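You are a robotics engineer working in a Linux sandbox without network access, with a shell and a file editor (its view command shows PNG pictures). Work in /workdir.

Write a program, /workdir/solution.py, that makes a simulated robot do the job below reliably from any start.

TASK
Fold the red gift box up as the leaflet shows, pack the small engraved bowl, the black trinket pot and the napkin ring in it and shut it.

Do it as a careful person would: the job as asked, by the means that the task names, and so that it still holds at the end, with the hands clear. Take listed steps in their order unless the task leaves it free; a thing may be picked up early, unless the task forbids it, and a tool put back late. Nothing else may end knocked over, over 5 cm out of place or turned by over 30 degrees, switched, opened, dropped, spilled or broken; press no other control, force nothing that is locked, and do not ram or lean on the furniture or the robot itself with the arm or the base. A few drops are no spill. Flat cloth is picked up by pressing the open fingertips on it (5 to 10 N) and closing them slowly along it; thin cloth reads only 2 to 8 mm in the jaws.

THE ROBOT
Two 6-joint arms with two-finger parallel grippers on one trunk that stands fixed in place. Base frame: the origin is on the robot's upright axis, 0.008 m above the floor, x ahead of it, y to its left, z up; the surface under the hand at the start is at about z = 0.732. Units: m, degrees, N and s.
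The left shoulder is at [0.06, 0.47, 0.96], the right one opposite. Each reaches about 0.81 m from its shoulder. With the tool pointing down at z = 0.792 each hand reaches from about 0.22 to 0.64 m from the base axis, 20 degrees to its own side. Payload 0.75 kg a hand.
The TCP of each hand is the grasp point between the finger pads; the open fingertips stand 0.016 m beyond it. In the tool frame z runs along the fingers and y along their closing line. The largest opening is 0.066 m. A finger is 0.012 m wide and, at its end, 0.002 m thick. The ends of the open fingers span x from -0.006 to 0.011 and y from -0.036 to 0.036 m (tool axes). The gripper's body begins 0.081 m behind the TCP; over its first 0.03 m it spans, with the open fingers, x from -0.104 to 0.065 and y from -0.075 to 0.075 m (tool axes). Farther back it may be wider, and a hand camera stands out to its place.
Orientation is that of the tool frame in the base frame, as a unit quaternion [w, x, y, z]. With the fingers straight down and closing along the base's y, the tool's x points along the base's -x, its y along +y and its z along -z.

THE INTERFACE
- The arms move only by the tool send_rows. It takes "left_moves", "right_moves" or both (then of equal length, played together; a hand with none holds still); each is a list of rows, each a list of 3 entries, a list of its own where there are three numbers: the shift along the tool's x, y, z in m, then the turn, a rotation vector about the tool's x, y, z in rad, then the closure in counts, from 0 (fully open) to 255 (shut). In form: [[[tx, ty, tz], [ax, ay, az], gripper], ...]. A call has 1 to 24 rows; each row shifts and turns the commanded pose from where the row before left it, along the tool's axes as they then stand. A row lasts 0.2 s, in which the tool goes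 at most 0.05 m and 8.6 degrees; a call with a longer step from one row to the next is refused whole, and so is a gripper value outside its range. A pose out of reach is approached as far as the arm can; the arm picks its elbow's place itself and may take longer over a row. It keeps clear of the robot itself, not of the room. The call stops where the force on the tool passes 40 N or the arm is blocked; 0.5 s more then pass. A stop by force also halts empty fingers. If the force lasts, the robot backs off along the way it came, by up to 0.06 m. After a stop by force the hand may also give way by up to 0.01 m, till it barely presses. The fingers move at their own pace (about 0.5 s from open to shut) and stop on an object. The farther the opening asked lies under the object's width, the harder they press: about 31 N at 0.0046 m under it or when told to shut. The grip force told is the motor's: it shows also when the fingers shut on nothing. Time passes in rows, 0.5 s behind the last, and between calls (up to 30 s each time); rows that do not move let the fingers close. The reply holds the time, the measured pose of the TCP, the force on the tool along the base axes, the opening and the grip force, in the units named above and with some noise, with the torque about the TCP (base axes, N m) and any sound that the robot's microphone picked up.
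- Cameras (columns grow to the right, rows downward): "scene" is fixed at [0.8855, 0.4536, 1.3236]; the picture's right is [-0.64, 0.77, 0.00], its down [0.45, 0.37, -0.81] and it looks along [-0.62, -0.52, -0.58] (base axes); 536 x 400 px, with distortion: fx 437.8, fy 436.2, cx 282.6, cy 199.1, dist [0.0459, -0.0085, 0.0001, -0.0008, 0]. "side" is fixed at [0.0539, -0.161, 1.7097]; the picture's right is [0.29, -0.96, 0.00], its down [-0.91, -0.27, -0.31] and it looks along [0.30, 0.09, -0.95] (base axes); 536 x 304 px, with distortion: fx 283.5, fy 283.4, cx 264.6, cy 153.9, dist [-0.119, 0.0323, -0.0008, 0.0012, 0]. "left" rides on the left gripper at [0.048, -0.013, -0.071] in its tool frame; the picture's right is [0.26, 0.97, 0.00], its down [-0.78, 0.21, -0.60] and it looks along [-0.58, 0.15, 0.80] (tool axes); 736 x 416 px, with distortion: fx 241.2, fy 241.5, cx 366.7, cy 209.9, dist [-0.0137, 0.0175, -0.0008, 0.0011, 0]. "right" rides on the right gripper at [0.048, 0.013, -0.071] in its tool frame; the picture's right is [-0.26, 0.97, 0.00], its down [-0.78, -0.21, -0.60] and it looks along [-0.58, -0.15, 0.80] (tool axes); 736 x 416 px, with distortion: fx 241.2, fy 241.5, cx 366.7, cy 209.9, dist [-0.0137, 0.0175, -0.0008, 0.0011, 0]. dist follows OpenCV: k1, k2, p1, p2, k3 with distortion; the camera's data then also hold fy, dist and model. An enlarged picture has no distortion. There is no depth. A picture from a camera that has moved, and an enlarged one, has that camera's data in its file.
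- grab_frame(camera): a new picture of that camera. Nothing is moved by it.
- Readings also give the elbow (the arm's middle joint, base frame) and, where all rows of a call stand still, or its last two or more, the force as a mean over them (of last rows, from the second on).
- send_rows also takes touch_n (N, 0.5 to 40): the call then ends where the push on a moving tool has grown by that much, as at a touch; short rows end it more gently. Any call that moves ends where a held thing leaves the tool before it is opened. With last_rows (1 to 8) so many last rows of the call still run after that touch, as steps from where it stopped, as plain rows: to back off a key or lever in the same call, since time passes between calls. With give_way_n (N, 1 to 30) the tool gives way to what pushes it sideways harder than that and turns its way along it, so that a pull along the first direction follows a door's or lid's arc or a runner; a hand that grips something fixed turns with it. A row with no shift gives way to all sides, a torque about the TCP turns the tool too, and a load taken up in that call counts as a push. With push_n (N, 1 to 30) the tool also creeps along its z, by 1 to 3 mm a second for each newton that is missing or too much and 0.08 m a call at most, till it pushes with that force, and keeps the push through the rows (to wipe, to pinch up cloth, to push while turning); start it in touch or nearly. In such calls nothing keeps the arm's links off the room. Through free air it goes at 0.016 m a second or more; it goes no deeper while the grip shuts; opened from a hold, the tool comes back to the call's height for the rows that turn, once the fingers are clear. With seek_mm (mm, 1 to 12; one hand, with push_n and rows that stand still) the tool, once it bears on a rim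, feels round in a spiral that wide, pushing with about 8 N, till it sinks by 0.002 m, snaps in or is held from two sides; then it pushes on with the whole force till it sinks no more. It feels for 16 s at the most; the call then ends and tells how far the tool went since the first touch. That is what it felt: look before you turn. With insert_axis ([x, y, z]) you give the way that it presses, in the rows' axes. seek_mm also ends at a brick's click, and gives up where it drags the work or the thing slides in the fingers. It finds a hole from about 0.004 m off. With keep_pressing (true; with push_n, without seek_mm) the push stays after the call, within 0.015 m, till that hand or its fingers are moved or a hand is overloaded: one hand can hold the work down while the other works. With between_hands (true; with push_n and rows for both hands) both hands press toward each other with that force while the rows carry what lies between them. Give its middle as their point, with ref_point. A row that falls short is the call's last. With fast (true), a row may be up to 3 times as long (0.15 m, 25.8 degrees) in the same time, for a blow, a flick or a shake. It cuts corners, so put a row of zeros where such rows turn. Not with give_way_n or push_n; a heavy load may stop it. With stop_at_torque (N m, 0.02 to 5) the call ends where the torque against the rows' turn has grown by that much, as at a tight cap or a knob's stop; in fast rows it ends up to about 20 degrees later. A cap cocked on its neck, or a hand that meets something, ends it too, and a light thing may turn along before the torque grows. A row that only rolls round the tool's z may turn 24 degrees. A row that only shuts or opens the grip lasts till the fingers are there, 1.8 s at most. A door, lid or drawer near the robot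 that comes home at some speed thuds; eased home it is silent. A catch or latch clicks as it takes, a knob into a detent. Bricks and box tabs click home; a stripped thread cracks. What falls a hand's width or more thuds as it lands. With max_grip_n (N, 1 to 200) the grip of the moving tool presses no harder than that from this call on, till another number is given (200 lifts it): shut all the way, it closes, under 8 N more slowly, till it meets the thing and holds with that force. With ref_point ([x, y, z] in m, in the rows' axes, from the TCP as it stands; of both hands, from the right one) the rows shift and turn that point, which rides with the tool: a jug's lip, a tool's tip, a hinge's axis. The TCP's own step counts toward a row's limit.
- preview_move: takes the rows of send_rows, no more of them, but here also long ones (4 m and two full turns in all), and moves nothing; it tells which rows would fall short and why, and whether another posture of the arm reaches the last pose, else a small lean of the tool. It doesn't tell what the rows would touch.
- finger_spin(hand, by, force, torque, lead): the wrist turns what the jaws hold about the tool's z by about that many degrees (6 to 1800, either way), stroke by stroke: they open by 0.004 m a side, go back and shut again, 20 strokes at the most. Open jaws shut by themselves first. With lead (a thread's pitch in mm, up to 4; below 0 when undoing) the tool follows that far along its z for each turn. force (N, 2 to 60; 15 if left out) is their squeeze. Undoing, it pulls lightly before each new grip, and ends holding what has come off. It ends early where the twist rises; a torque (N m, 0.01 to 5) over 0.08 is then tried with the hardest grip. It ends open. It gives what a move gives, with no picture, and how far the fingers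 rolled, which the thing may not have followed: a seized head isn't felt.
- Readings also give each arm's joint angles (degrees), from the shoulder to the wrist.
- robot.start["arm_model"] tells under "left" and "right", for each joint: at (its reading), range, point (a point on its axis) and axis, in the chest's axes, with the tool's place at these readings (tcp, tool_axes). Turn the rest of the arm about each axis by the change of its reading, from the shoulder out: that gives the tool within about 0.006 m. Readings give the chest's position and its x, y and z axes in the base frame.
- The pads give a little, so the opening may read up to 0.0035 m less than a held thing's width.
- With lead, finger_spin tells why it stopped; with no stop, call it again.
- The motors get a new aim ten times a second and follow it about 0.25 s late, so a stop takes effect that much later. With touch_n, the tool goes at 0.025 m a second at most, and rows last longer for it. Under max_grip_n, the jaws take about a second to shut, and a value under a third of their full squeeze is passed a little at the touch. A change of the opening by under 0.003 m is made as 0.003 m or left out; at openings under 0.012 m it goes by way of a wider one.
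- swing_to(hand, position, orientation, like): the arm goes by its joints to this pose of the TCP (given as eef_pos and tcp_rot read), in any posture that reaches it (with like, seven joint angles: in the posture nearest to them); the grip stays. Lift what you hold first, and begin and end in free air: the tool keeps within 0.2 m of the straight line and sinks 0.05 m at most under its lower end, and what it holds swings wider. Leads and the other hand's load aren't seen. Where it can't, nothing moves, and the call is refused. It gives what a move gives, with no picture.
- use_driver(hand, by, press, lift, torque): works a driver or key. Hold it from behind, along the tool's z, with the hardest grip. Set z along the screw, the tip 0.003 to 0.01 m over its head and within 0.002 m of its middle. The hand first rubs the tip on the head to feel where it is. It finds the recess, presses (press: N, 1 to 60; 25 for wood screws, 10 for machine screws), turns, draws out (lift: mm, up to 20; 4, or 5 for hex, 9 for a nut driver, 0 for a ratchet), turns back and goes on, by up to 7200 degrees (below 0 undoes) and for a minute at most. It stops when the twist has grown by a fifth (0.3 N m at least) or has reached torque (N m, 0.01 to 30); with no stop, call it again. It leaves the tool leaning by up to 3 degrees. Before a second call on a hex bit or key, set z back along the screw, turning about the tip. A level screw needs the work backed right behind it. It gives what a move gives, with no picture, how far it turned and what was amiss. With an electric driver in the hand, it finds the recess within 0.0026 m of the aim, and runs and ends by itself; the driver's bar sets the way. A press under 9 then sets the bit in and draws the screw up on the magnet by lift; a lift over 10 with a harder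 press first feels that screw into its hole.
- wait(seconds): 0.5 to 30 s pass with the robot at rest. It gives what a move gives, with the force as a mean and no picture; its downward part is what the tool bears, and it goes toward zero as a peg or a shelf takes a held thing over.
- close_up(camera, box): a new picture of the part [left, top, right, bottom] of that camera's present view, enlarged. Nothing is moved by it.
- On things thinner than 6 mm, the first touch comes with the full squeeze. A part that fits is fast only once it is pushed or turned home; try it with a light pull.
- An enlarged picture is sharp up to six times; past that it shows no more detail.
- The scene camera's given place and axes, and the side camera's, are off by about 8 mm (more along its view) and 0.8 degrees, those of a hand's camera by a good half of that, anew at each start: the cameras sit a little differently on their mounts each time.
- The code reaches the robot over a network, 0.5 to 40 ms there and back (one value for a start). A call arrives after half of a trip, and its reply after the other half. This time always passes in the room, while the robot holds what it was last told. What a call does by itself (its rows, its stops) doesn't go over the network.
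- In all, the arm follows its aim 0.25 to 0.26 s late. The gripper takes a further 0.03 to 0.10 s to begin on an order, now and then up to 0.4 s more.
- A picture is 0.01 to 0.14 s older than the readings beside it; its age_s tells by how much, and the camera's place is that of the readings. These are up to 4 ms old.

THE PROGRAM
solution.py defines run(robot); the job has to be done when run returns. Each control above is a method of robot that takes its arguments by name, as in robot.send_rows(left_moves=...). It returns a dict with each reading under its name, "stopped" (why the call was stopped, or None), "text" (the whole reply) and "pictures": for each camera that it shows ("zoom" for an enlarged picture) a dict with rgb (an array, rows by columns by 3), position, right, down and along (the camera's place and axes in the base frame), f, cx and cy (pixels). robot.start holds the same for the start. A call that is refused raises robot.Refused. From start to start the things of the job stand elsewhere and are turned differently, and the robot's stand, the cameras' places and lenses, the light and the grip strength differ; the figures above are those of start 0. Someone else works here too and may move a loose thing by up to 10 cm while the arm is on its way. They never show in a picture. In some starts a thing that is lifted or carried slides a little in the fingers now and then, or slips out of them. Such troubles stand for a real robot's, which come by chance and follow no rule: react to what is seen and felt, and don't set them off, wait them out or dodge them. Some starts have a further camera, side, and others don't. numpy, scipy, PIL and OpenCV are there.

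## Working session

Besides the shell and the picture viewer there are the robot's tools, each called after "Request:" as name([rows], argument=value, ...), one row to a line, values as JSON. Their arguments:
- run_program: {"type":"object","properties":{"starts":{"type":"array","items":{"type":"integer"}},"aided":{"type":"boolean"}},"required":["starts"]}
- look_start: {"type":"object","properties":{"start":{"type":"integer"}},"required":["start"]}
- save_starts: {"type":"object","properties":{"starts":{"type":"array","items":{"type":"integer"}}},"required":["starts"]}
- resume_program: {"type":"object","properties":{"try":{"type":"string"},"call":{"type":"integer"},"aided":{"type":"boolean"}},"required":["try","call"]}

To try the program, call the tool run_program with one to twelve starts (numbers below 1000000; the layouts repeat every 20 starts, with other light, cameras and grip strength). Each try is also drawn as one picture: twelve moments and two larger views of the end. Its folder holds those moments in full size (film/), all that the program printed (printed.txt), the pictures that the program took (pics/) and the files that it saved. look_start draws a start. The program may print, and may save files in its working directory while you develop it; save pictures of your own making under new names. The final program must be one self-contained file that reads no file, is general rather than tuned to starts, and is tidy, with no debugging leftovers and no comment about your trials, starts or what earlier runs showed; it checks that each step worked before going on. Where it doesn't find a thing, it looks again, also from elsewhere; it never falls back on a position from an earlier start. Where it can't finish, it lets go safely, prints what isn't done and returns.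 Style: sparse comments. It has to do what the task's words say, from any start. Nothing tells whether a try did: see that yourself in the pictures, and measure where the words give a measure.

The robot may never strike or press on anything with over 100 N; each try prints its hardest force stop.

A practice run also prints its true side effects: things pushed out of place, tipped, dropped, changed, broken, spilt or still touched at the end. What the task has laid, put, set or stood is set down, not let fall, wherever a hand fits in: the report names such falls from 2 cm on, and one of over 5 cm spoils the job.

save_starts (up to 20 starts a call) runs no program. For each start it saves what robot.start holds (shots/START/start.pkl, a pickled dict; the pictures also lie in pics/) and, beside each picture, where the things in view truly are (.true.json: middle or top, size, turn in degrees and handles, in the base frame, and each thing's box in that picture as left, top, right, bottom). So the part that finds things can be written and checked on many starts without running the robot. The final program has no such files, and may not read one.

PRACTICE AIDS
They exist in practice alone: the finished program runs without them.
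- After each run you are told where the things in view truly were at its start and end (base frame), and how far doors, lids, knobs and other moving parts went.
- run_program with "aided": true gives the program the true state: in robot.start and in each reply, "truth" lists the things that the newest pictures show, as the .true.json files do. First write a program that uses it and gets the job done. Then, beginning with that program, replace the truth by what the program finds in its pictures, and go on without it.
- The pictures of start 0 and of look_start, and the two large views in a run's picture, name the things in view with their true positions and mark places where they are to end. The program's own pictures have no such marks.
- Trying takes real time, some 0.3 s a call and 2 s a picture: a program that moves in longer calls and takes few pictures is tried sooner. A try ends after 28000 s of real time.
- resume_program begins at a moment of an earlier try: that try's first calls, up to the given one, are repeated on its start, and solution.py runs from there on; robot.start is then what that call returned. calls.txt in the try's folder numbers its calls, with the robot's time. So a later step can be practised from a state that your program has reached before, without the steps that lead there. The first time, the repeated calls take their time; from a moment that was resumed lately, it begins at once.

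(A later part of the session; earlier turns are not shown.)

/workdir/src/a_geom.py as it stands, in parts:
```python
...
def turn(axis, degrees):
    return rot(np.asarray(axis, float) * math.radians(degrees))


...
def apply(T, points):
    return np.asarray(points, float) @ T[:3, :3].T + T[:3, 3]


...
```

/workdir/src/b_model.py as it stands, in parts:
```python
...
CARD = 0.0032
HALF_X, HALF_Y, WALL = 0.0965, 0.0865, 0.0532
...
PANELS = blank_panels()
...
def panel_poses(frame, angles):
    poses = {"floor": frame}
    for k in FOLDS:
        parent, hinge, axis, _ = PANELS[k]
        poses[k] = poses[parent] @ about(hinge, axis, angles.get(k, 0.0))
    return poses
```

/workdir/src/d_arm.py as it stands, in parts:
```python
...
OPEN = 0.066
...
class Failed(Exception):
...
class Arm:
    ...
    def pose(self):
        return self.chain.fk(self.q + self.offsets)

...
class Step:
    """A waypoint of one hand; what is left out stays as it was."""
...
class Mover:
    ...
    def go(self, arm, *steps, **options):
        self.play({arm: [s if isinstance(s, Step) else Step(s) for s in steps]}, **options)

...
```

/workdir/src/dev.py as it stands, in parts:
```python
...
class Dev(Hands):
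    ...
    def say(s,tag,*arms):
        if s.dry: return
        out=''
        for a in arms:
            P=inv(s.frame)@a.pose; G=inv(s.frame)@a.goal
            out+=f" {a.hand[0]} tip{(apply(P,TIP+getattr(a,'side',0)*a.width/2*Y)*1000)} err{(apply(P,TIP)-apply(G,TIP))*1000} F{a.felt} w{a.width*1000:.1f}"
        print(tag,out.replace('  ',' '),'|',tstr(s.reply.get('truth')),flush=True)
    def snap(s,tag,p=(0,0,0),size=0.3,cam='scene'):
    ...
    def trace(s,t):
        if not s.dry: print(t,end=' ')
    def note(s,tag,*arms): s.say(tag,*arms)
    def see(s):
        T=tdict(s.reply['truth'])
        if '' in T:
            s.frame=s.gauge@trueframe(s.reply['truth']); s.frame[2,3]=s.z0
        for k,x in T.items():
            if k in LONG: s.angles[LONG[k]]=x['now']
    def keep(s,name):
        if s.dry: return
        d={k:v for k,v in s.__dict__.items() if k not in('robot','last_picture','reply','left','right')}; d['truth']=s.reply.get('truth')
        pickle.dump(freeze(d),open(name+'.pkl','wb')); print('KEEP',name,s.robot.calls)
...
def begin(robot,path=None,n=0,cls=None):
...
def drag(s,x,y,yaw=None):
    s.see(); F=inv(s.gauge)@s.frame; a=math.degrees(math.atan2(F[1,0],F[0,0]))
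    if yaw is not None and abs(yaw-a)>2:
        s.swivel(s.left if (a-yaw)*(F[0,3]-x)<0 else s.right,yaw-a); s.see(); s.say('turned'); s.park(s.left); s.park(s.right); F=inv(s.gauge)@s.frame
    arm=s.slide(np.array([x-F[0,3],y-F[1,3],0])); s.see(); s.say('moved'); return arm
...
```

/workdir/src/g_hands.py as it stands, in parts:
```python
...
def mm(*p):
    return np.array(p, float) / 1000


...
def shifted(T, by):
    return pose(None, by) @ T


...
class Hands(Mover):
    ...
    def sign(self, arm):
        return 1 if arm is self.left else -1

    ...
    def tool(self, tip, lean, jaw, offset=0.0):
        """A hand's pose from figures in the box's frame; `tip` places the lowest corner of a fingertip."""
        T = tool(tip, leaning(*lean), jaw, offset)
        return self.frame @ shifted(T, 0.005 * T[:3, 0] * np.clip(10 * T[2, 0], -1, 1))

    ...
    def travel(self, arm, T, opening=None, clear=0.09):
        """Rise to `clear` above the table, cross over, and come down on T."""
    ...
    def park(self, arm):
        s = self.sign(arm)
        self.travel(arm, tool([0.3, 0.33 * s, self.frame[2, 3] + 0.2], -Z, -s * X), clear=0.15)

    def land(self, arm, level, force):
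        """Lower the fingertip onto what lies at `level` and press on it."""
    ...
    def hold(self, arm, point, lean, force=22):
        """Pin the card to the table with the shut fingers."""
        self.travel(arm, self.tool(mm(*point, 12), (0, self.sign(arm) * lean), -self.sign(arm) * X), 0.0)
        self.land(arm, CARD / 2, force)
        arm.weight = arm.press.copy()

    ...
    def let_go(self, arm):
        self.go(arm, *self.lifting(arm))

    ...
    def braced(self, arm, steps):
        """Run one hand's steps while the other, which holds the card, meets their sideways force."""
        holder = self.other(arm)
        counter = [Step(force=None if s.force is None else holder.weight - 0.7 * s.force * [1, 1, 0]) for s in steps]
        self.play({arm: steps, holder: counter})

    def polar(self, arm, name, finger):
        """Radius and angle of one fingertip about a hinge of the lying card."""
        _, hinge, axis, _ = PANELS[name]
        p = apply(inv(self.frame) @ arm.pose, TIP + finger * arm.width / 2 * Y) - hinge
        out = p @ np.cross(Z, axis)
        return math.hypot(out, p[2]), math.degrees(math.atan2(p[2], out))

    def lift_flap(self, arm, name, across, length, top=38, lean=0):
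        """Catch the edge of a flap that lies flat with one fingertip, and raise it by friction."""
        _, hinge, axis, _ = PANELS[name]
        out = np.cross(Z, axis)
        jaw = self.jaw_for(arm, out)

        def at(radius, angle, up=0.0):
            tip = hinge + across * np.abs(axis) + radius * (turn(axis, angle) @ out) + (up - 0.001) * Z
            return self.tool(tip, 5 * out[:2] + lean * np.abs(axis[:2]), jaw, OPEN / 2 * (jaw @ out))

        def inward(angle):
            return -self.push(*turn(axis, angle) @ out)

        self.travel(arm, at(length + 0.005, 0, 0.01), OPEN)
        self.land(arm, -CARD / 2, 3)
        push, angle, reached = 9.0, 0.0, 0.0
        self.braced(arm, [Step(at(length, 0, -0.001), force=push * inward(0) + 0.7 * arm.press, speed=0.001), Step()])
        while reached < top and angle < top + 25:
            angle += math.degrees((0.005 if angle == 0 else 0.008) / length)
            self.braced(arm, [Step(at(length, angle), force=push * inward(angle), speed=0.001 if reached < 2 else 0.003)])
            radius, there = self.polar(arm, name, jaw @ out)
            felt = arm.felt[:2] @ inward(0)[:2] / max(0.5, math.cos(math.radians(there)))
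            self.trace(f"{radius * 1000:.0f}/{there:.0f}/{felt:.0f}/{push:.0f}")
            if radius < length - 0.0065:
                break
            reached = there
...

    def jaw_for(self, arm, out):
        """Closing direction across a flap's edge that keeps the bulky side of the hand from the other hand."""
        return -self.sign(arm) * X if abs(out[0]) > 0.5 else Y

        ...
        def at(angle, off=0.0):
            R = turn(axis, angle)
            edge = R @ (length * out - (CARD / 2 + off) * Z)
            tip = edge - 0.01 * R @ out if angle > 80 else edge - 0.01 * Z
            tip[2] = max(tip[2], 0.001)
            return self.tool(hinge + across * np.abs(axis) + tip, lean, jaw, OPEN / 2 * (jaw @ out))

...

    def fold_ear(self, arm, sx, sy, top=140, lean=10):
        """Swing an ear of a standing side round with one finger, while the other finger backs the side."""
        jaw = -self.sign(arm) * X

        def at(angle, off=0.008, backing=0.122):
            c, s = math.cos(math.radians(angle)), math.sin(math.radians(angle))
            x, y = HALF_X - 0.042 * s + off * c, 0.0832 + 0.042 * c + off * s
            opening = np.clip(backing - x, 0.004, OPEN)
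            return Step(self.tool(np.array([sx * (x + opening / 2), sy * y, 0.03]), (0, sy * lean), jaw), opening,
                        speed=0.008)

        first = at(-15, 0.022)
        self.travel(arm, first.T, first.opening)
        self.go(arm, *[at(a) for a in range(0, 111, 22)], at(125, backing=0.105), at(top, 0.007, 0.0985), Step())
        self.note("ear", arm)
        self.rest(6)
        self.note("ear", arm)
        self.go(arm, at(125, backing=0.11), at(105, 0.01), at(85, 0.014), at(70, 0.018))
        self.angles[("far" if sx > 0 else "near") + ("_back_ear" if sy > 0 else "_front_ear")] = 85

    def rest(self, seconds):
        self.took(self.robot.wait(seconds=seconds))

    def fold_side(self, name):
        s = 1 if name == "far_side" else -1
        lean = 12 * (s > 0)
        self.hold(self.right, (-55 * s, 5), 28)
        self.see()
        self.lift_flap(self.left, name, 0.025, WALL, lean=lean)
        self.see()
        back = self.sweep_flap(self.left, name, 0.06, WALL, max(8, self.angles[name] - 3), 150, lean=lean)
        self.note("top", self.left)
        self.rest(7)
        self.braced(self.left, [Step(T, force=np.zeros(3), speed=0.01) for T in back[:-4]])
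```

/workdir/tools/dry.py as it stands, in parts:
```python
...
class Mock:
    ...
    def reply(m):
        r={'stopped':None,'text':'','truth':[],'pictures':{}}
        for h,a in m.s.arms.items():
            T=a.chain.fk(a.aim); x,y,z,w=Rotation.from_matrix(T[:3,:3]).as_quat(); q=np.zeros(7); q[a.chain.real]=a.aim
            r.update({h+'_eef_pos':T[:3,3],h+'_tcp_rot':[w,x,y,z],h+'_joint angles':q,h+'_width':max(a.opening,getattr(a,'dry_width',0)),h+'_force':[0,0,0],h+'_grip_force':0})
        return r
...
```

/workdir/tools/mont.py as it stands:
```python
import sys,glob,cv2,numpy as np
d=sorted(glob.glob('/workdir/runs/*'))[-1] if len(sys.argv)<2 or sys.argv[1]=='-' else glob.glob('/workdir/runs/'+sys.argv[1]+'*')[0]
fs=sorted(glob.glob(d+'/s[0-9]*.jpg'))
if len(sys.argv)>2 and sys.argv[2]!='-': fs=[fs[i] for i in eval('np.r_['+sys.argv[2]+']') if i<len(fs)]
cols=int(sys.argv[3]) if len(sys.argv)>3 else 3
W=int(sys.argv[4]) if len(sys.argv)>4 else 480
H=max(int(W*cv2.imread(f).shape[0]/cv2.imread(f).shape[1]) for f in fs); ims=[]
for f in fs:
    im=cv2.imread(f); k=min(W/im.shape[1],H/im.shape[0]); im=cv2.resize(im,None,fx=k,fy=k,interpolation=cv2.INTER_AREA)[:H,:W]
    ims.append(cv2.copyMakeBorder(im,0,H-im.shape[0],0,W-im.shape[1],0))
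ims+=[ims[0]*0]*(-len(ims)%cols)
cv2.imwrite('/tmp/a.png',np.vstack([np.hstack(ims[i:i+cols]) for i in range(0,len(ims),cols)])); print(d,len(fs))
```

Request:
resume_program(try="037_start11", call=78, aided=true)

```text
start 11: the program crashed; ended at 415 s after 65 calls; force stops 1, the hardest at 40 N; side effects: bx box is still touched; bx box left back ear is still touched; picture: runs/040_start11/film.png
truly, at the start (base frame, m): red gift box middle [0.422, 0.003, 0.742], turned -14.0 degrees; small engraved bowl middle [0.322, -0.313, 0.752], turned -149.0 degrees; red gift box inside top [0.422, 0.005, 0.744], turned -14.0 degrees; black trinket pot middle [0.232, -0.185, 0.752], turned -84.0 degrees; napkin ring middle [0.5, -0.292, 0.753], turned -84.0 degrees; red gift box left side middle [0.303, 0.034, 0.742], turned to 0.0 degrees (shut 90.0, open 0.0); red gift box left front ear middle [0.275, -0.075, 0.742], turned to -0.0 degrees (shut 90.0, open 0.0); red gift box inner wall middle [0.379, -0.164, 0.742], turned to -0.0 degrees (shut 90.0, open 0.0); red gift box left back ear middle [0.331, 0.143, 0.742], turned to 0.0 degrees (shut 90.0, open 0.0); red gift box front wall middle [0.394, -0.106, 0.742], turned to -0.0 degrees (shut 90.0, open 0.0); red gift box wall top middle [0.387, -0.135, 0.742], turned to -0.0 degrees (shut 90.0, open 0.0); red gift box back wall middle [0.45, 0.113, 0.742], turned to -0.0 degrees (shut 90.0, open 0.0); red gift box left lid wing middle [0.368, 0.249, 0.742], turned to 0.0 degrees (shut 90.0, open 0.0); red gift box right front ear middle [0.513, -0.136, 0.742], turned to -0.0 degrees (shut 90.0, open 0.0); red gift box right side middle [0.541, -0.027, 0.742], turned to 0.0 degrees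 (shut 90.0, open 0.0); red gift box lid middle [0.477, 0.218, 0.742], turned to 0.0 degrees (shut 90.0, open 0.0)
truly, at the end (base frame, m): red gift box middle [0.411, 0.035, 0.745], turned -4.0 degrees; small engraved bowl middle [0.322, -0.313, 0.752], turned -149.0 degrees; red gift box inside top [0.411, 0.036, 0.746], turned -4.0 degrees; black trinket pot middle [0.232, -0.185, 0.752], turned -84.0 degrees; napkin ring middle [0.5, -0.292, 0.753], turned -84.0 degrees; red gift box left back ear middle [0.343, 0.151, 0.766], turned to 12.2 degrees (shut 90.0, open 0.0); red gift box front wall middle [0.403, -0.078, 0.742], turned to 1.8 degrees (shut 90.0, open 0.0); red gift box wall top middle [0.401, -0.108, 0.742], turned to 0.5 degrees (shut 90.0, open 0.0); red gift box left side middle [0.33, 0.04, 0.767], turned to 125.2 degrees (shut 90.0, open 0.0); red gift box left front ear middle [0.322, -0.073, 0.764], turned to -2.0 degrees (shut 90.0, open 0.0); red gift box left lid wing middle [0.314, 0.266, 0.742], turned to 0.1 degrees (shut 90.0, open 0.0); red gift box back wall middle [0.419, 0.148, 0.745], turned to -7.2 degrees (shut 90.0, open 0.0); red gift box inner wall middle [0.399, -0.137, 0.743], turned to 1.3 degrees (shut 90.0, open 0.0); red gift box right front ear middle [0.526, -0.086, 0.742], turned to 1.6 degrees (shut 90.0, open 0.0); red gift box right side middle [0.534, 0.026, 0.745], turned to 0.0 degrees (shut 90.0, open 0.0); red gift box lid middle [0.426, 0.255, 0.742], turned to 5.5 degrees (shut 90.0, open 0.0)
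truly, parts that move: red gift box left side turns from 90 (shut) to 0 (open) degrees: 0 at the start, 0 to 130.5 on the way, 125.2 at the end; red gift box left front ear turns from 90 (shut) to 0 (open) degrees: -0 at the start, -11.7 to 1.9 on the way, -2 at the end; red gift box inner wall turns from 90 (shut) to 0 (open) degrees: -0 at the start, -0 to 1.3 on the way, 1.3 at the end; red gift box left back ear turns from 90 (shut) to 0 (open) degrees: 0 at the start, -11.6 to 12.2 on the way, 12.2 at the end; red gift box front wall turns from 90 (shut) to 0 (open) degrees: -0 at the start, -0 to 1.8 on the way, 1.8 at the end; red gift box wall top turns from 90 (shut) to 0 (open) degrees: -0 at the start, -0 to 0.6 on the way, 0.5 at the end; red gift box back wall turns from 90 (shut) to 0 (open) degrees: -0 at the start, -7.2 to -0 on the way, -7.2 at the end; red gift box left lid wing turns from 90 (shut) to 0 (open) degrees: 0 at the start, 0 to 0.1 on the way, 0.1 at the end
ted  l tip[96.9 16.1 7.6] err[-19.7 -4.6 -0.2] F[-0.3 -1.6 -2.6] w65.9 | nS=86 nBE=-12 nFE=-12 box[346, 48, 742] y-6 t0
top  l tip[19.6 57.8 23.2] err[-7.4 2.1 -3.5] F[-0.3 -2.2 -6.9] w65.9 | nS=86 nBE=-12 nFE=-12 box[346, 47, 742] y-5 t0
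far  | nS=86 nBE=-12 nFE=-12 box[346, 47, 742] y-5 t0
KEEP c 104
ear  l tip[81.6 51.9 33.5] err[0.3 1.3 2.6] F[-0.1 -0.2 -0.8] w34.8 | nS=86 nFE=-12 box[346, 47, 742] y-5 t0
ear  l tip[81.6 51.8 33.5] err[0.3 1.2 2.6] F[-0.1 -0.2 -0.9] w34.8 | nS=86 nFE=-12 box[346, 47, 742] y-5 t0
ear  | nS=86 nFE=-12 box[346, 47, 742] y-5 t0
ear  r tip[ 82.8 -50.5 31.2] err[1.5 0.1 0.3] F[ 0.6 1.2 -7.8] w34.8 | nBE=-12 nS=86 box[346, 47, 742] y-5 t0
ear  r tip[ 82.8 -50.5 31.2] err[1.5 0.1 0.3] F[ 0.6 1.2 -7.8] w34.8 | nBE=-12 nS=86 box[346, 47, 742] y-5 t0
ear  | nBE=-12 nS=86 box[346, 47, 742] y-5 t0
rub  l tip[45.5 48.3 1.7] err[5.4 2.6 0.1] F[ 4.7  0.1 -10.1] w0.0 | nS=86 nBE=-12 nFE=-12 box[390, 43, 742] y-5 t0
moved  | nS=86 nBE=-12 nFE=-12 box[390, 43, 742] y-5 t0
ear  r tip[-81.8 -50.2 31.9] err[-0.5 0.4 1. ] F[ 0.3 0. -1.5] w34.0 | nS=130 nFE=-2 nBE=-12 fBE=1 T=1 I=1 box[397, 46, 742] y-2 t0
ear  r tip[-81.8 -50.1 31.8] err[-0.4 0.5 0.9] F[ 0.4 0.1 -2. ] w34.0 | nS=130 nFE=-2 nBE=-12 fBE=1 T=1 I=1 box[397, 46, 742] y-2 t0
ear  | nFE=1 nBE=-12 nS=125 T=1 fBE=1 I=1 box[397, 46, 742] y-2 t0
Traceback (most recent call last):
  File "solution.py", line 950, in run
    s.phase='nb'; s.fold_ear(L,-1,1); s.see(); s.say('ear'); s.snap('ear',size=.45)
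                  ~~~~~~~~~~^^^^^^^^
  File "solution.py", line 796, in fold_ear
    self.go(arm, *[at(a) for a in range(0, 111, 22)], at(125, backing=0.105), at(top, 0.007, 0.0985), Step())
    ~~~~~~~^^^^^^^^^^^^^^^^^^^^^^^^^^^^^^^^^^^^^^^^^^^^^^^^^^^^^^^^^^^^^^^^^^^^^^^^^^^^^^^^^^^^^^^^^^^^^^^^^^
  File "solution.py", line 387, in go
    self.play({arm: [s if isinstance(s, Step) else Step(s) for s in steps]}, **options)
    ~~~~~~~~~^^^^^^^^^^^^^^^^^^^^^^^^^^^^^^^^^^^^^^^^^^^^^^^^^^^^^^^^^^^^^^^^^^^^^^^^^^
  File "solution.py", line 384, in play
    raise Failed(reply["stopped"] or reply["text"])
<run_path>.Failed: stopped in row 12 (left hand): the force on the tool passed its limit at 40 N (the readings are from after the stop); the commanded pose is now the measured one
```

```bash
cd /workdir && head -9 $(ls -d runs/* | tail -1)/printed.txt | cut -c1-200; python3 tools/mont.py - - 3 480
```

```text
rub  l tip[-53.4 201.6  2.3] err[-15.3  3.9  0.7] F[ -2.  -2.8 -25.1] w0.0 | nFE=-12 nBE=-12 box[407, 63, 742] y-5 t0
turned  | nFE=-12 nBE=-12 nS=86 box[407, 62, 742] y-5 t0
rub  l tip[-66.8 24.1  1.6] err[-11.6  1.2  0. ] F[ -2.1 -2.6 -11.9] w0.0 | nS=86 nBE=-12 nFE=-12 box[348, 47, 742] y-5 t0
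moved  | nS=86 nBE=-12 nFE=-12 box[347, 48, 742] y-6 t0
33/5/0/9 lifted  l tip[96.9 16.1 7.6] err[-19.7 -4.6 -0.2] F[-0.3 -1.6 -2.6] w65.9 | nS=86 nBE=-12 nFE=-12 box[346, 48, 742] y-6 t0
top  l tip[19.6 57.8 23.2] err[-7.4 2.1 -3.5] F[-0.3 -2.2 -6.9] w65.9 | nS=86 nBE=-12 nFE=-12 box[346, 47, 742] y-5 t0
far  | nS=86 nBE=-12 nFE=-12 box[346, 47, 742] y-5 t0
KEEP c 104
ear  l tip[81.6 51.9 33.5] err[0.3 1.3 2.6] F[-0.1 -0.2 -0.8] w34.8 | nS=86 nFE=-12 box[346, 47, 742] y-5 t0
/workdir/runs/040_start11 3
```

```bash
cd /workdir && python3 tools/mont.py - 2 1 760; ls runs/040*/film; tail -12 runs/040*/calls.txt
```

```text
/workdir/runs/040_start11 1
00_222s.png
01_235s.png
02_249s.png
03_266s.png
04_283s.png
05_299s.png
06_332s.png
07_350s.png
08_370s.png
09_393s.png
10_415s.png
11_415s.png
132 382.2 s send_rows
133 386.6 s send_rows
134 393.1 s wait
135 395.6 s send_rows
136 395.7 s close_up
137 398.9 s send_rows
138 400.2 s send_rows
139 403.6 s send_rows
140 407.1 s send_rows
141 408.9 s send_rows
142 411.6 s send_rows
143 414.5 s send_rows
```

View /tmp/a.png

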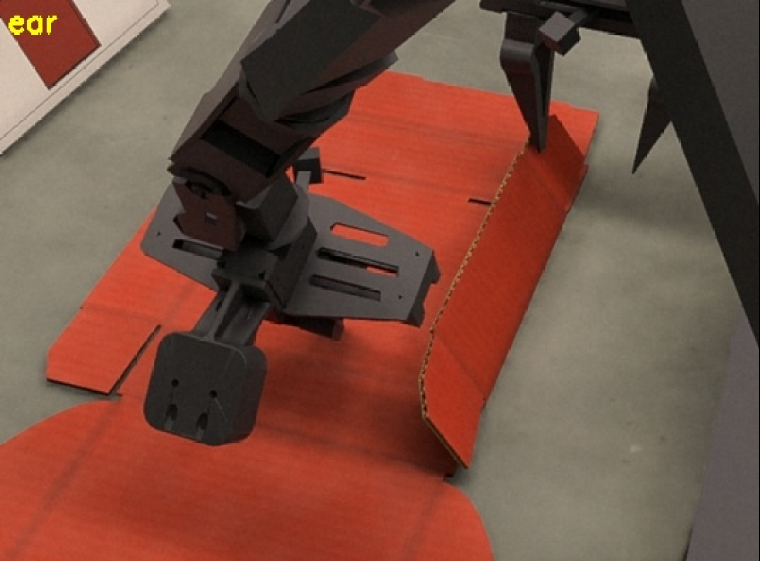

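```bash
cd /workdir && python3 - <<'E'
p='src/g_hands.py'; t=open(p).read()
t=t.replace('''        self.land(arm, -CARD / 2, 3)
''','''        self.land(arm, -CARD / 2, 7)
''')
t=t.replace('''        self.braced(arm, [Step(at(length, 0, -0.001), force=push * inward(0) + 0.7 * arm.press, speed=0.001), Step()])
''','''        self.braced(arm, [Step(at(length, 0, -0.001), force=push * inward(0) + arm.press, speed=0.001), Step()])
        self.note("edge", arm)
        self.braced(arm, [Step(force=push * inward(0) + s * arm.press * Z) for s in (0.8, 0.6, 0.4, 0.2, 0)])
        self.note("edge", arm)
''')
i=t.index("    def fold_ear"); j=t.index("    def rest")
t=t[:i]+'''    def fold_ear(self, arm, sx, sy, top=140, lean=11):
        """Swing an ear of a standing side round, pushing low down, and pinch it toward the side to crease it."""
        def fingers(inner, outer, y, z=0.01):
            T = self.tool(np.array([sx * (inner + outer) / 2, sy * y, z]), (0, sy * lean), -self.sign(arm) * X)
            return Step(T, outer - inner, speed=0.007)

        def behind(angle, off=0.0):
            c, s = math.cos(math.radians(angle)), math.sin(math.radians(angle))
            return HALF_X - 0.044 * s + (off + CARD / 2) * c, 0.0832 + 0.044 * c + (off + CARD / 2) * s

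        def by_outer(angle, opening=OPEN, off=0.0):
            x, y = behind(angle, off)
            return fingers(x - opening, x, y)

        def by_inner(angle, outer):
            x, y = behind(angle)
            return fingers(x, outer, y)

        first = by_outer(-15, off=0.012)
        self.travel(arm, first.T, first.opening)
        self.go(arm, *[by_outer(a) for a in (0, 22, 45, 67, 90, 108)], Step())
        self.note("ear", arm)
        self.go(arm, by_outer(108, 0.012), by_inner(88, 0.072), by_inner(85, 0.116), by_inner(110, 0.116))
        self.note("ear", arm)
        self.go(arm, by_inner(125, 0.105), by_inner(top, 0.098), Step())
        self.note("ear", arm)
        self.rest(6)
        self.go(arm, by_inner(125, 0.11), by_inner(105, 0.116), by_inner(85, 0.116), by_inner(65, 0.12))
        self.angles[("far" if sx > 0 else "near") + ("_back_ear" if sy > 0 else "_front_ear")] = 85

'''+t[j:]
t=t.replace("        self.see()\n        self.lift_flap(self.left, name, 0.025, WALL, lean=lean)\n","        self.see()\n        if self.lift_flap(self.left, name, 0.025, WALL, lean=lean) < 20:\n            raise Failed('lift')\n")
open(p,'w').write(t)
E
cat > src/x.py <<'E'
from dev import *  # BUILD-DROP
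def run(robot):
    s=begin(robot,'037*/b',78); L,R=s.left,s.right; L.side=0
    if s.dry: s.frame=pose(turn(Z,-7),[.413,.061,s.z0]); s.angles['near_side']=86
    s.park(drag(s,.35,.045)); L.side=-1
    s.fold_side('far_side'); s.see(); s.say('far'); s.keep('c'); L.side=0
    s.park(L); s.let_go(R); s.hold(R,(0,-30),25)
    for sx in (1,-1):
        s.phase=f'b{sx}'; s.fold_ear(L,sx,1); s.see(); s.say('done'); s.snap('ear',size=.45)
    s.park(L); s.let_go(R); s.park(R); s.see(); s.hold(L,(0,30),25)
    for sx in (1,-1):
        s.phase=f'f{sx}'; s.fold_ear(R,sx,-1); s.see(); s.say('done'); s.snap('ear',size=.45)
    s.park(R); s.keep('d'); s.snap('end',size=.45,cam='side')
E
./b [11] | grep -v 'fing=.$'
```

```text
11  hold  : rbody=23
11  lift_flap  : lreach=14 rbody=23
11  sweep_flap  : rbody=23
11  fold_side  : rbody=23
11  run  : rbody=23
11 b1 fold_ear  : hands=24
11 b-1 fold_ear  : hands=23
11 f1 fold_ear  : hands=23
11 f-1 fold_ear travel : lfing=2 rplate=14
11 f-1 fold_ear  : rplate=17 hands=23
11 f-1 run park : lfing=2 rplate=29
11 rows 588
```

Request:
resume_program(try="037_start11", call=78, aided=true)

```text
start 11: the program crashed; ended at 259 s after 13 calls; force stops 0; side effects: bx box is still touched; picture: runs/041_start11/film.png
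truly, at the start (base frame, m): red gift box middle [0.422, 0.003, 0.742], turned -14.0 degrees; small engraved bowl middle [0.322, -0.313, 0.752], turned -149.0 degrees; red gift box inside top [0.422, 0.005, 0.744], turned -14.0 degrees; black trinket pot middle [0.232, -0.185, 0.752], turned -84.0 degrees; napkin ring middle [0.5, -0.292, 0.753], turned -84.0 degrees; red gift box left side middle [0.303, 0.034, 0.742], turned to 0.0 degrees (shut 90.0, open 0.0); red gift box left front ear middle [0.275, -0.075, 0.742], turned to -0.0 degrees (shut 90.0, open 0.0); red gift box inner wall middle [0.379, -0.164, 0.742], turned to -0.0 degrees (shut 90.0, open 0.0); red gift box left back ear middle [0.331, 0.143, 0.742], turned to 0.0 degrees (shut 90.0, open 0.0); red gift box front wall middle [0.394, -0.106, 0.742], turned to -0.0 degrees (shut 90.0, open 0.0); red gift box wall top middle [0.387, -0.135, 0.742], turned to -0.0 degrees (shut 90.0, open 0.0); red gift box back wall middle [0.45, 0.113, 0.742], turned to -0.0 degrees (shut 90.0, open 0.0); red gift box left lid wing middle [0.368, 0.249, 0.742], turned to 0.0 degrees (shut 90.0, open 0.0); red gift box right front ear middle [0.513, -0.136, 0.742], turned to -0.0 degrees (shut 90.0, open 0.0); red gift box right side middle [0.541, -0.027, 0.742], turned to 0.0 degrees (shut 90.0, open 0.0); red gift box lid middle [0.477, 0.218, 0.742], turned to 0.0 degrees (shut 90.0, open 0.0)
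truly, at the end (base frame, m): red gift box middle [0.346, 0.046, 0.742], turned -8.0 degrees; small engraved bowl middle [0.322, -0.313, 0.752], turned -149.0 degrees; red gift box inside top [0.346, 0.048, 0.744], turned -8.0 degrees; black trinket pot middle [0.232, -0.185, 0.752], turned -84.0 degrees; napkin ring middle [0.5, -0.292, 0.753], turned -84.0 degrees; red gift box right side middle [0.468, 0.03, 0.742], turned to -0.0 degrees (shut 90.0, open 0.0); red gift box left side middle [0.249, 0.059, 0.769], turned to 86.1 degrees (shut 90.0, open 0.0); red gift box right back ear middle [0.483, 0.142, 0.742], turned to 0.1 degrees (shut 90.0, open 0.0); red gift box left back ear middle [0.258, 0.171, 0.768], turned to -11.6 degrees (shut 90.0, open 0.0); red gift box left front ear middle [0.228, -0.051, 0.768], turned to -11.7 degrees (shut 90.0, open 0.0); red gift box back wall middle [0.361, 0.159, 0.742], turned to 0.0 degrees (shut 90.0, open 0.0); red gift box front wall middle [0.331, -0.066, 0.742], turned to -0.0 degrees (shut 90.0, open 0.0); red gift box right front ear middle [0.453, -0.081, 0.742], turned to 0.0 degrees (shut 90.0, open 0.0); red gift box wall top middle [0.328, -0.096, 0.742], turned to 0.1 degrees (shut 90.0, open 0.0); red gift box inner wall middle [0.324, -0.125, 0.742], turned to -0.0 degrees (shut 90.0, open 0.0); red gift box right lid wing middle [0.487, 0.254, 0.742], turned to 0.0 degrees (shut 90.0, open 0.0)
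truly, parts that move: red gift box left side turns from 90 (shut) to 0 (open) degrees: 0 at the start, 0 to 86.5 on the way, 86.1 at the end; red gift box left front ear turns from 90 (shut) to 0 (open) degrees: -0 at the start, -11.7 to -0 on the way, -11.7 at the end; red gift box inner wall turns from 90 (shut) to 0 (open) degrees: -0 at the start, -0 to -0 on the way, -0 at the end; red gift box left back ear turns from 90 (shut) to 0 (open) degrees: 0 at the start, -11.6 to 0 on the way, -11.6 at the end; red gift box front wall turns from 90 (shut) to 0 (open) degrees: -0 at the start, -0 to -0 on the way, -0 at the end; red gift box wall top turns from 90 (shut) to 0 (open) degrees: -0 at the start, -0 to 0.1 on the way, 0.1 at the end; red gift box back wall turns from 90 (shut) to 0 (open) degrees: -0 at the start, -0 to -0 on the way, 0 at the end; red gift box left lid wing turns from 90 (shut) to 0 (open) degrees: 0 at the start, 0 to 0 on the way, 0 at the end
rub  l tip[-73.8 20.7  1.6] err[-13.3 -0.6 -0. ] F[ -2.  -2.3 -12.3] w0.0 | nS=86 nBE=-12 nFE=-12 box[348, 47, 742] y-8 t0
moved  | nS=86 nBE=-12 nFE=-12 box[347, 47, 742] y-8 t0
edge  l tip[147.  27.6 -0.2] err[-2.7 7.4 1.4] F[ -6.7 -3.8 -14.3] w66.2 | nS=86 nBE=-12 nFE=-12 box[346, 46, 742] y-8 t0
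edge  l tip[146.8 26.1  2. ] err[-2.8 5.9 3.6] F[ -6.2 -3.7 -10.1] w65.9 | nS=86 nBE=-12 nFE=-12 box[346, 46, 742] y-8 t0
34/5/2/9 lifted  l tip[130.6 13.8  2.9] err[-18.7 -5.6 -0.5] F[-2.1 1.6 2.3] w65.9 | nS=86 nBE=-12 nFE=-12 box[346, 46, 742] y-8 t0
Traceback (most recent call last):
  File "solution.py", line 956, in run
    s.fold_side('far_side'); s.see(); s.say('far'); s.keep('c'); L.side=0
    ~~~~~~~~~~~^^^^^^^^^^^^
  File "solution.py", line 825, in fold_side
    raise Failed('lift')
<run_path>.Failed: lift
```

```bash
cd /workdir && python3 - <<'E'
p='src/g_hands.py'; t=open(p).read()
i=t.index("    def lift_flap"); j=t.index("    def jaw_for")
t=t[:i]+'''    def lift_flap(self, arm, name, across, length, top=38):
        """Catch the edge of a flap that lies flat with one fingertip, and raise it by friction."""
        _, hinge, axis, _ = PANELS[name]
        out, along = np.cross(Z, axis), np.abs(axis)
        jaw = self.jaw_for(arm, out)
        push, sideways, angle, reached = 9.0, 0.0, 0.0, 0.0

        def at(radius, angle, up=0.0):
            tip = hinge + across * along + radius * (turn(axis, angle) @ out) + (up - 0.001) * Z
            return self.tool(tip, 5 * out[:2], jaw, OPEN / 2 * (jaw @ out))

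        def force(angle):
            return self.push(*sideways * along - push * turn(axis, angle) @ out)

        def adjust(angle):
            felt = arm.felt @ self.frame[:3, :3]
            radial = -felt @ out / max(0.5, math.cos(math.radians(angle)))
            self.trace(f"{radial:.0f},{felt @ along:.0f}/{push:.0f};")
            return (np.clip(push + 0.8 * (5 + angle / 15 - radial), 6, 18),
                    np.clip(sideways - 0.7 * felt @ along, -4, 4))

        self.travel(arm, at(length + 0.005, 0, 0.01), OPEN)
        self.land(arm, -CARD / 2, 7)
        down = arm.press.copy()
        self.braced(arm, [Step(at(length, 0, -0.001), force=force(0) + down, speed=0.001), Step()])
        self.note("edge", arm)
        push, sideways = adjust(0)
        self.braced(arm, [Step(force=force(0) + s * down) for s in (1, 0.8, 0.6, 0.4, 0.2, 0)])
        self.note("edge", arm)
        while reached < top and angle < top + 25:
            speed = 0.003 if angle else 0.001
            angle += math.degrees((0.008 if angle else 0.005) / length)
            self.braced(arm, [Step(at(length, angle), force=force(angle), speed=speed)])
            radius, there = self.polar(arm, name, jaw @ out)
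            self.trace(f"{radius * 1000:.0f}/{there:.0f}")
            if radius < length - 0.0065:
                break
            reached = there
            push, sideways = adjust(there)
        self.note("lifted", arm)
        self.braced(arm, [Step(at(length + 0.005, reached + 4), force=np.zeros(3), speed=0.002),
                          Step(at(length + 0.014, reached), speed=0.005)])
        self.angles[name] = 0.5 * (reached - 10)
        return reached

'''+t[j:]
t=t.replace("self.lift_flap(self.left, name, 0.025, WALL, lean=lean)","self.lift_flap(self.left, name, 0.06, WALL)")
t=t.replace("self.hold(self.right, (-55 * s, 5), 28)","self.hold(self.right, (-55 * s, 20), 30)")
open(p,'w').write(t)
E
sed -i 's/drag(s,.35,.045)/drag(s,.35,.055)/' src/x.py; ./b [11] | grep -v 'fing=.$'
```

```text
11  hold travel : rbody=23
11  hold  : rbody=22
11  lift_flap  : lreach=17 rbody=22
11  sweep_flap  : rbody=22 hands=20
11  fold_side  : rbody=22 hands=21
11  run  : rbody=23
11 b1 fold_ear  : hands=23
11 b-1 fold_ear  : hands=23
11 f1 fold_ear  : hands=24
11 f-1 fold_ear travel : lfing=2 rplate=14
11 f-1 fold_ear  : rplate=16 hands=24
11 rows 588
```

Request:
resume_program(try="037_start11", call=78, aided=true)

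```text
start 11: the program ran to its end; ended at 400 s after 61 calls; force stops 0; side effects: bx box is still touched; picture: runs/042_start11/film.png
truly, at the start (base frame, m): red gift box middle [0.422, 0.003, 0.742], turned -14.0 degrees; small engraved bowl middle [0.322, -0.313, 0.752], turned -149.0 degrees; red gift box inside top [0.422, 0.005, 0.744], turned -14.0 degrees; black trinket pot middle [0.232, -0.185, 0.752], turned -84.0 degrees; napkin ring middle [0.5, -0.292, 0.753], turned -84.0 degrees; red gift box left side middle [0.303, 0.034, 0.742], turned to 0.0 degrees (shut 90.0, open 0.0); red gift box left front ear middle [0.275, -0.075, 0.742], turned to -0.0 degrees (shut 90.0, open 0.0); red gift box inner wall middle [0.379, -0.164, 0.742], turned to -0.0 degrees (shut 90.0, open 0.0); red gift box left back ear middle [0.331, 0.143, 0.742], turned to 0.0 degrees (shut 90.0, open 0.0); red gift box front wall middle [0.394, -0.106, 0.742], turned to -0.0 degrees (shut 90.0, open 0.0); red gift box wall top middle [0.387, -0.135, 0.742], turned to -0.0 degrees (shut 90.0, open 0.0); red gift box back wall middle [0.45, 0.113, 0.742], turned to -0.0 degrees (shut 90.0, open 0.0); red gift box left lid wing middle [0.368, 0.249, 0.742], turned to 0.0 degrees (shut 90.0, open 0.0); red gift box right front ear middle [0.513, -0.136, 0.742], turned to -0.0 degrees (shut 90.0, open 0.0); red gift box right side middle [0.541, -0.027, 0.742], turned to 0.0 degrees (shut 90.0, open 0.0); red gift box lid middle [0.477, 0.218, 0.742], turned to 0.0 degrees (shut 90.0, open 0.0)
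truly, at the end (base frame, m): red gift box middle [0.336, 0.054, 0.742], turned -7.0 degrees; small engraved bowl middle [0.322, -0.313, 0.752], turned -149.0 degrees; red gift box inside top [0.336, 0.056, 0.744], turned -7.0 degrees; black trinket pot middle [0.232, -0.185, 0.752], turned -84.0 degrees; napkin ring middle [0.5, -0.292, 0.753], turned -84.0 degrees; red gift box back wall middle [0.349, 0.167, 0.742], turned to 0.0 degrees (shut 90.0, open 0.0); red gift box left back ear middle [0.257, 0.141, 0.78], turned to 102.6 degrees (shut 90.0, open 0.0); red gift box right back ear middle [0.438, 0.12, 0.781], turned to 102.6 degrees (shut 90.0, open 0.0); red gift box left side middle [0.225, 0.067, 0.764], turned to 55.0 degrees (shut 90.0, open 0.0); red gift box right side middle [0.45, 0.041, 0.762], turned to 46.9 degrees (shut 90.0, open 0.0); red gift box front wall middle [0.323, -0.058, 0.742], turned to 0.0 degrees (shut 90.0, open 0.0); red gift box wall top middle [0.32, -0.088, 0.742], turned to 0.1 degrees (shut 90.0, open 0.0); red gift box lid middle [0.362, 0.274, 0.742], turned to -0.0 degrees (shut 90.0, open 0.0); red gift box left front ear middle [0.21, -0.044, 0.762], turned to -5.9 degrees (shut 90.0, open 0.0); red gift box right front ear middle [0.439, -0.071, 0.76], turned to -4.3 degrees (shut 90.0, open 0.0); red gift box inner wall middle [0.316, -0.117, 0.742], turned to -0.0 degrees (shut 90.0, open 0.0)
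truly, parts that move: red gift box left side turns from 90 (shut) to 0 (open) degrees: 0 at the start, 0 to 87.1 on the way, 55 at the end; red gift box left front ear turns from 90 (shut) to 0 (open) degrees: -0 at the start, -11.7 to -0 on the way, -5.9 at the end; red gift box inner wall turns from 90 (shut) to 0 (open) degrees: -0 at the start, -0 to -0 on the way, -0 at the end; red gift box left back ear turns from 90 (shut) to 0 (open) degrees: 0 at the start, -11.6 to 172 on the way, 102.6 at the end; red gift box front wall turns from 90 (shut) to 0 (open) degrees: -0 at the start, -0 to -0 on the way, 0 at the end; red gift box wall top turns from 90 (shut) to 0 (open) degrees: -0 at the start, -0 to 0.1 on the way, 0.1 at the end; red gift box back wall turns from 90 (shut) to 0 (open) degrees: -0 at the start, -0 to 0.1 on the way, 0 at the end; red gift box left lid wing turns from 90 (shut) to 0 (open) degrees: 0 at the start, 0 to 0 on the way, 0 at the end
63.2  0.5] err[-3.8 2.9 3.1] F[-4.2 -0.9 -6.5] w65.9 | nS=86 fS=2 nBE=-12 nFE=-12 box[341, 59, 742] y-7 t0
49/7 5,-1/8; 48/14 6,-0/9; 48/22 6,0/9; 48/34 6,-0/9; 48/42 5,-1/10; lifted  l tip[132.3 66.4 32.5] err[-4.9 6.1 0.3] F[-4. -0.3 -8.6] w65.9 | nS=86 fS=39 nBE=-12 nFE=-12 box[340, 61, 742] y-6 t0
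top  l tip[61.3 56.6 29.9] err[1.4 1.7 5.8] F[ -1.8 -4.9 -19.9] w65.9 | nS=86 fBE=-13 fS=142 nBE=-12 nFE=-12 fFE=-14 box[340, 60, 742] y-6 t0
far  | nS=86 fBE=-7 fS=84 nBE=-12 nFE=-12 fFE=-7 box[340, 60, 742] y-6 t0
KEEP c 100
ear  l tip[21.8 67. 13.7] err[0.6 0.8 2.8] F[ 0.7 -2.7 -5.6] w65.9 | fBE=129 fS=85 nS=86 fFE=-7 nFE=-12 nBE=-12 box[339, 58, 742] y-6 t0
ear  l tip[86.9 67. 15.2] err[1.6 2.2 4.2] F[ 2.  -4.1 -11.7] w62.5 | fBE=170 fS=22 nS=86 nFE=-12 fFE=-2 box[339, 57, 742] y-6 t0
ear  l tip[82.4 45.8 14.5] err[-0.1 0.2 3.5] F[ 1.3 -1.7 -5.3] w31.4 | fBE=172 fS=43 nS=86 nFE=-12 fFE=-4 nBE=-12 box[339, 57, 742] y-6 t0
done  | fBE=103 nS=86 fS=47 nFE=-12 fFE=-4 box[339, 57, 742] y-6 t0
ear  l tip[-21.4 67.2 14.7] err[-0.2 1.  3.7] F[ 3.1 -4.9 -19.5] w65.9 | nBE=127 nS=87 fBE=103 fS=47 nFE=-12 fFE=-4 box[339, 57, 742] y-6 t0
ear  l tip[-82.3 66.5 15.3] err[3. 1.7 4.4] F[ 1.  -5.7 -22. ] w62.5 | nBE=172 nS=32 fS=48 fFE=-4 fBE=103 nFE=-2 box[338, 57, 742] y-6 t0
ear  l tip[-81.9 45.4 14.5] err[ 0.6 -0.2 3.5] F[ 2.5 -4.5 -19.7] w31.1 | nBE=172 nS=56 fS=48 fFE=-4 nFE=-6 fBE=103 box[338, 57, 742] y-6 t0
done  | nBE=103 nS=60 fS=48 fFE=-4 nFE=-7 fBE=103 box[338, 57, 742] y-6 t0
ear  r tip[ 22.2 -67.3 11.8] err[ 1. -1.1 0.8] F[ 0.3 -0.3 -5.3] w65.5 | nBE=103 fFE=-4 fBE=103 nS=62 fS=47 nFE=-8 box[337, 54, 742] y-6 t0
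ear  r tip[ 86.4 -65.7 13. ] err[ 1.1 -0.9 2. ] F[ 1.3  1.4 -10.1] w63.3 | fFE=-2 fS=22 nBE=103 nS=62 fBE=103 nFE=-8 box[337, 54, 742] y-6 t0
ear  r tip[ 82.6 -47.3 11.4] err[ 0.1 -1.7 0.5] F[-1.1 -1.7 4.1] w31.1 | fS=46 fFE=-4 nBE=103 fBE=103 nS=62 nFE=-8 box[337, 54, 742] y-6 t0
done  | fFE=-2 nBE=103 fS=32 nS=62 fBE=103 nFE=-8 box[337, 54, 742] y-6 t0
ear  r tip[-20. -67.2 11.1] err[ 1.2 -1.  0.2] F[ 0.7 0.3 -6.8] w65.5 | nBE=103 nFE=-6 fBE=103 nS=56 fS=47 fFE=-4 box[337, 54, 742] y-7 t0
ear  r tip[-81.2 -66.6 13.7] err[ 4.1 -1.9 2.7] F[-0.6 0.3 -2.5] w62.5 | nFE=-2 nS=30 fBE=103 nBE=103 fS=47 fFE=-4 box[337, 54, 742] y-7 t0
ear  r tip[-82. -47.  11.1] err[ 0.5 -1.4 0.1] F[-0.5 -2.2 4.3] w31.4 | nS=55 nFE=-6 nBE=103 fBE=103 fS=47 fFE=-4 box[337, 54, 742] y-7 t0
done  | nFE=-3 fBE=103 nS=36 nBE=103 fS=47 fFE=-4 box[336, 54, 742] y-7 t0
KEEP d 138
```

```bash
cd /workdir && python3 - <<'E'
p='src/g_hands.py'; t=open(p).read()
i=t.index("    def fold_ear"); j=t.index("    def rest")
t=t[:i]+'''    def fold_ear(self, arm, sx, sy):
        """Swing an ear of a standing side round with the outer finger, pushing low down."""
        def at(x, y):
            T = self.tool(mm(sx * (x - 33), sy * y, 10), (0, sy * 11), -self.sign(arm) * X)
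            return Step(T, speed=0.007)

        self.travel(arm, at(121, 123).T, OPEN)
        self.go(arm, at(98, 127), at(81, 124), at(66, 115), at(56, 100), at(54, 80), at(54, 60), Step())
        self.note("ear", arm)
        self.rest(6)
        self.go(arm, at(52, 85), at(52, 110))
        self.angles[("far" if sx > 0 else "near") + ("_back_ear" if sy > 0 else "_front_ear")] = 82

    def fold_front(self):
        """Raise the front wall, roll the inner wall over it and pinch the two together."""
        arm = self.right

        def at(front, rolled, opening, lean=28, radius=0.037):
            poses = panel_poses(np.eye(4), {"front": front, "top": 0.52 * rolled, "inner": 0.48 * rolled})
            if front + rolled < 75:
                tip = apply(poses["inner"], mm(0, -195.8, -2)) - 0.012 * Z - 0.002 * Y
            else:
                tip = apply(poses["inner"], [0, -0.1463 - radius, -0.003])
            tip[2] = max(tip[2], 0.001)
            if opening is None:
                opening = (tip[1] + 0.0875) / math.cos(math.radians(lean))
            push = np.interp(front + rolled, [40, 70], [4, 1])
            return Step(self.tool(tip, (0, -lean), Y, opening / 2), opening, self.push(0, push, 0), 0.005)

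        self.lift_flap(arm, "top", 0.0, 0.0561)
        self.see()
        self.note("set")
        first = at(0, 8, 0.0)
        self.travel(arm, shifted(first.T, self.push(0, -0.01, 0)), 0.0, clear=0.04)
        for group in ([at(0, 14, 0.0), at(3, 30, 0.0), at(12, 42, 0.0)], [at(28, 48, 0.02), at(48, 52, 0.04)],
                      [at(68, 60, 0.052), at(85, 70, 0.052)], [at(90, 82, None)], [at(90, 105, None, 22)],
                      [at(90, 130, None, 15)], [at(90, 155, None, 7)], [at(90, 175, None, 0)]):
            self.braced(arm, group)
            self.note("front", arm)
            self.snap("front", (0, -0.08, 0.04), 0.35)
        self.go(arm, Step(opening=0.0, force=np.zeros(3)), Step())
        self.note("shut", arm)
        print(self.reply["text"][-300:])
        self.rest(4)
        self.go(arm, Step(opening=0.03), Step(shifted(arm.goal, 0.07 * Z)))
        self.note("done", arm)

'''+t[j:]
open(p,'w').write(t)
E
cat > src/x.py <<'E'
from dev import *  # BUILD-DROP
def run(robot):
    s=begin(robot,'042*/c',100); L,R=s.left,s.right; L.side=0
    if s.dry: s.frame=pose(turn(Z,-7),[.34,.06,s.z0]); s.angles['near_side']=s.angles['far_side']=86
    s.park(L); s.let_go(R); s.hold(R,(0,-30),25)
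    for sx in (1,-1):
        s.phase=f'b{sx}'; s.fold_ear(L,sx,1); s.see(); s.say('done')
    s.park(L); s.let_go(R); s.park(R); s.see(); s.hold(L,(0,40),28)
    for sx in (1,-1):
        s.phase=f'f{sx}'; s.fold_ear(R,sx,-1); s.see(); s.say('done')
    s.keep('d'); s.snap('ears',size=.45); s.phase='front'; R.side=1
    s.fold_front(); s.park(R); s.let_go(L); s.park(L); s.see(); s.keep('e'); s.say('end'); s.snap('end',size=.4)
E
sed -i "s/        print(self.reply\[\"text\"\]\[-300:\])/        self.trace(str([l for l in self.reply['text'].splitlines() if 'sound' in l or 'hear' in l or 'click' in l]))/" src/g_hands.py; ./b [11] | grep -v 'fing=.$'
```

```text
11 b1 fold_ear  : hands=13
11 b-1 fold_ear  : hands=13
11 f1 fold_ear  : hands=28
11 f-1 fold_ear travel : lfing=2 rplate=14
11 f-1 fold_ear  : rplate=15 hands=28
11 front fold_front  : hands=26
11 rows 478
```

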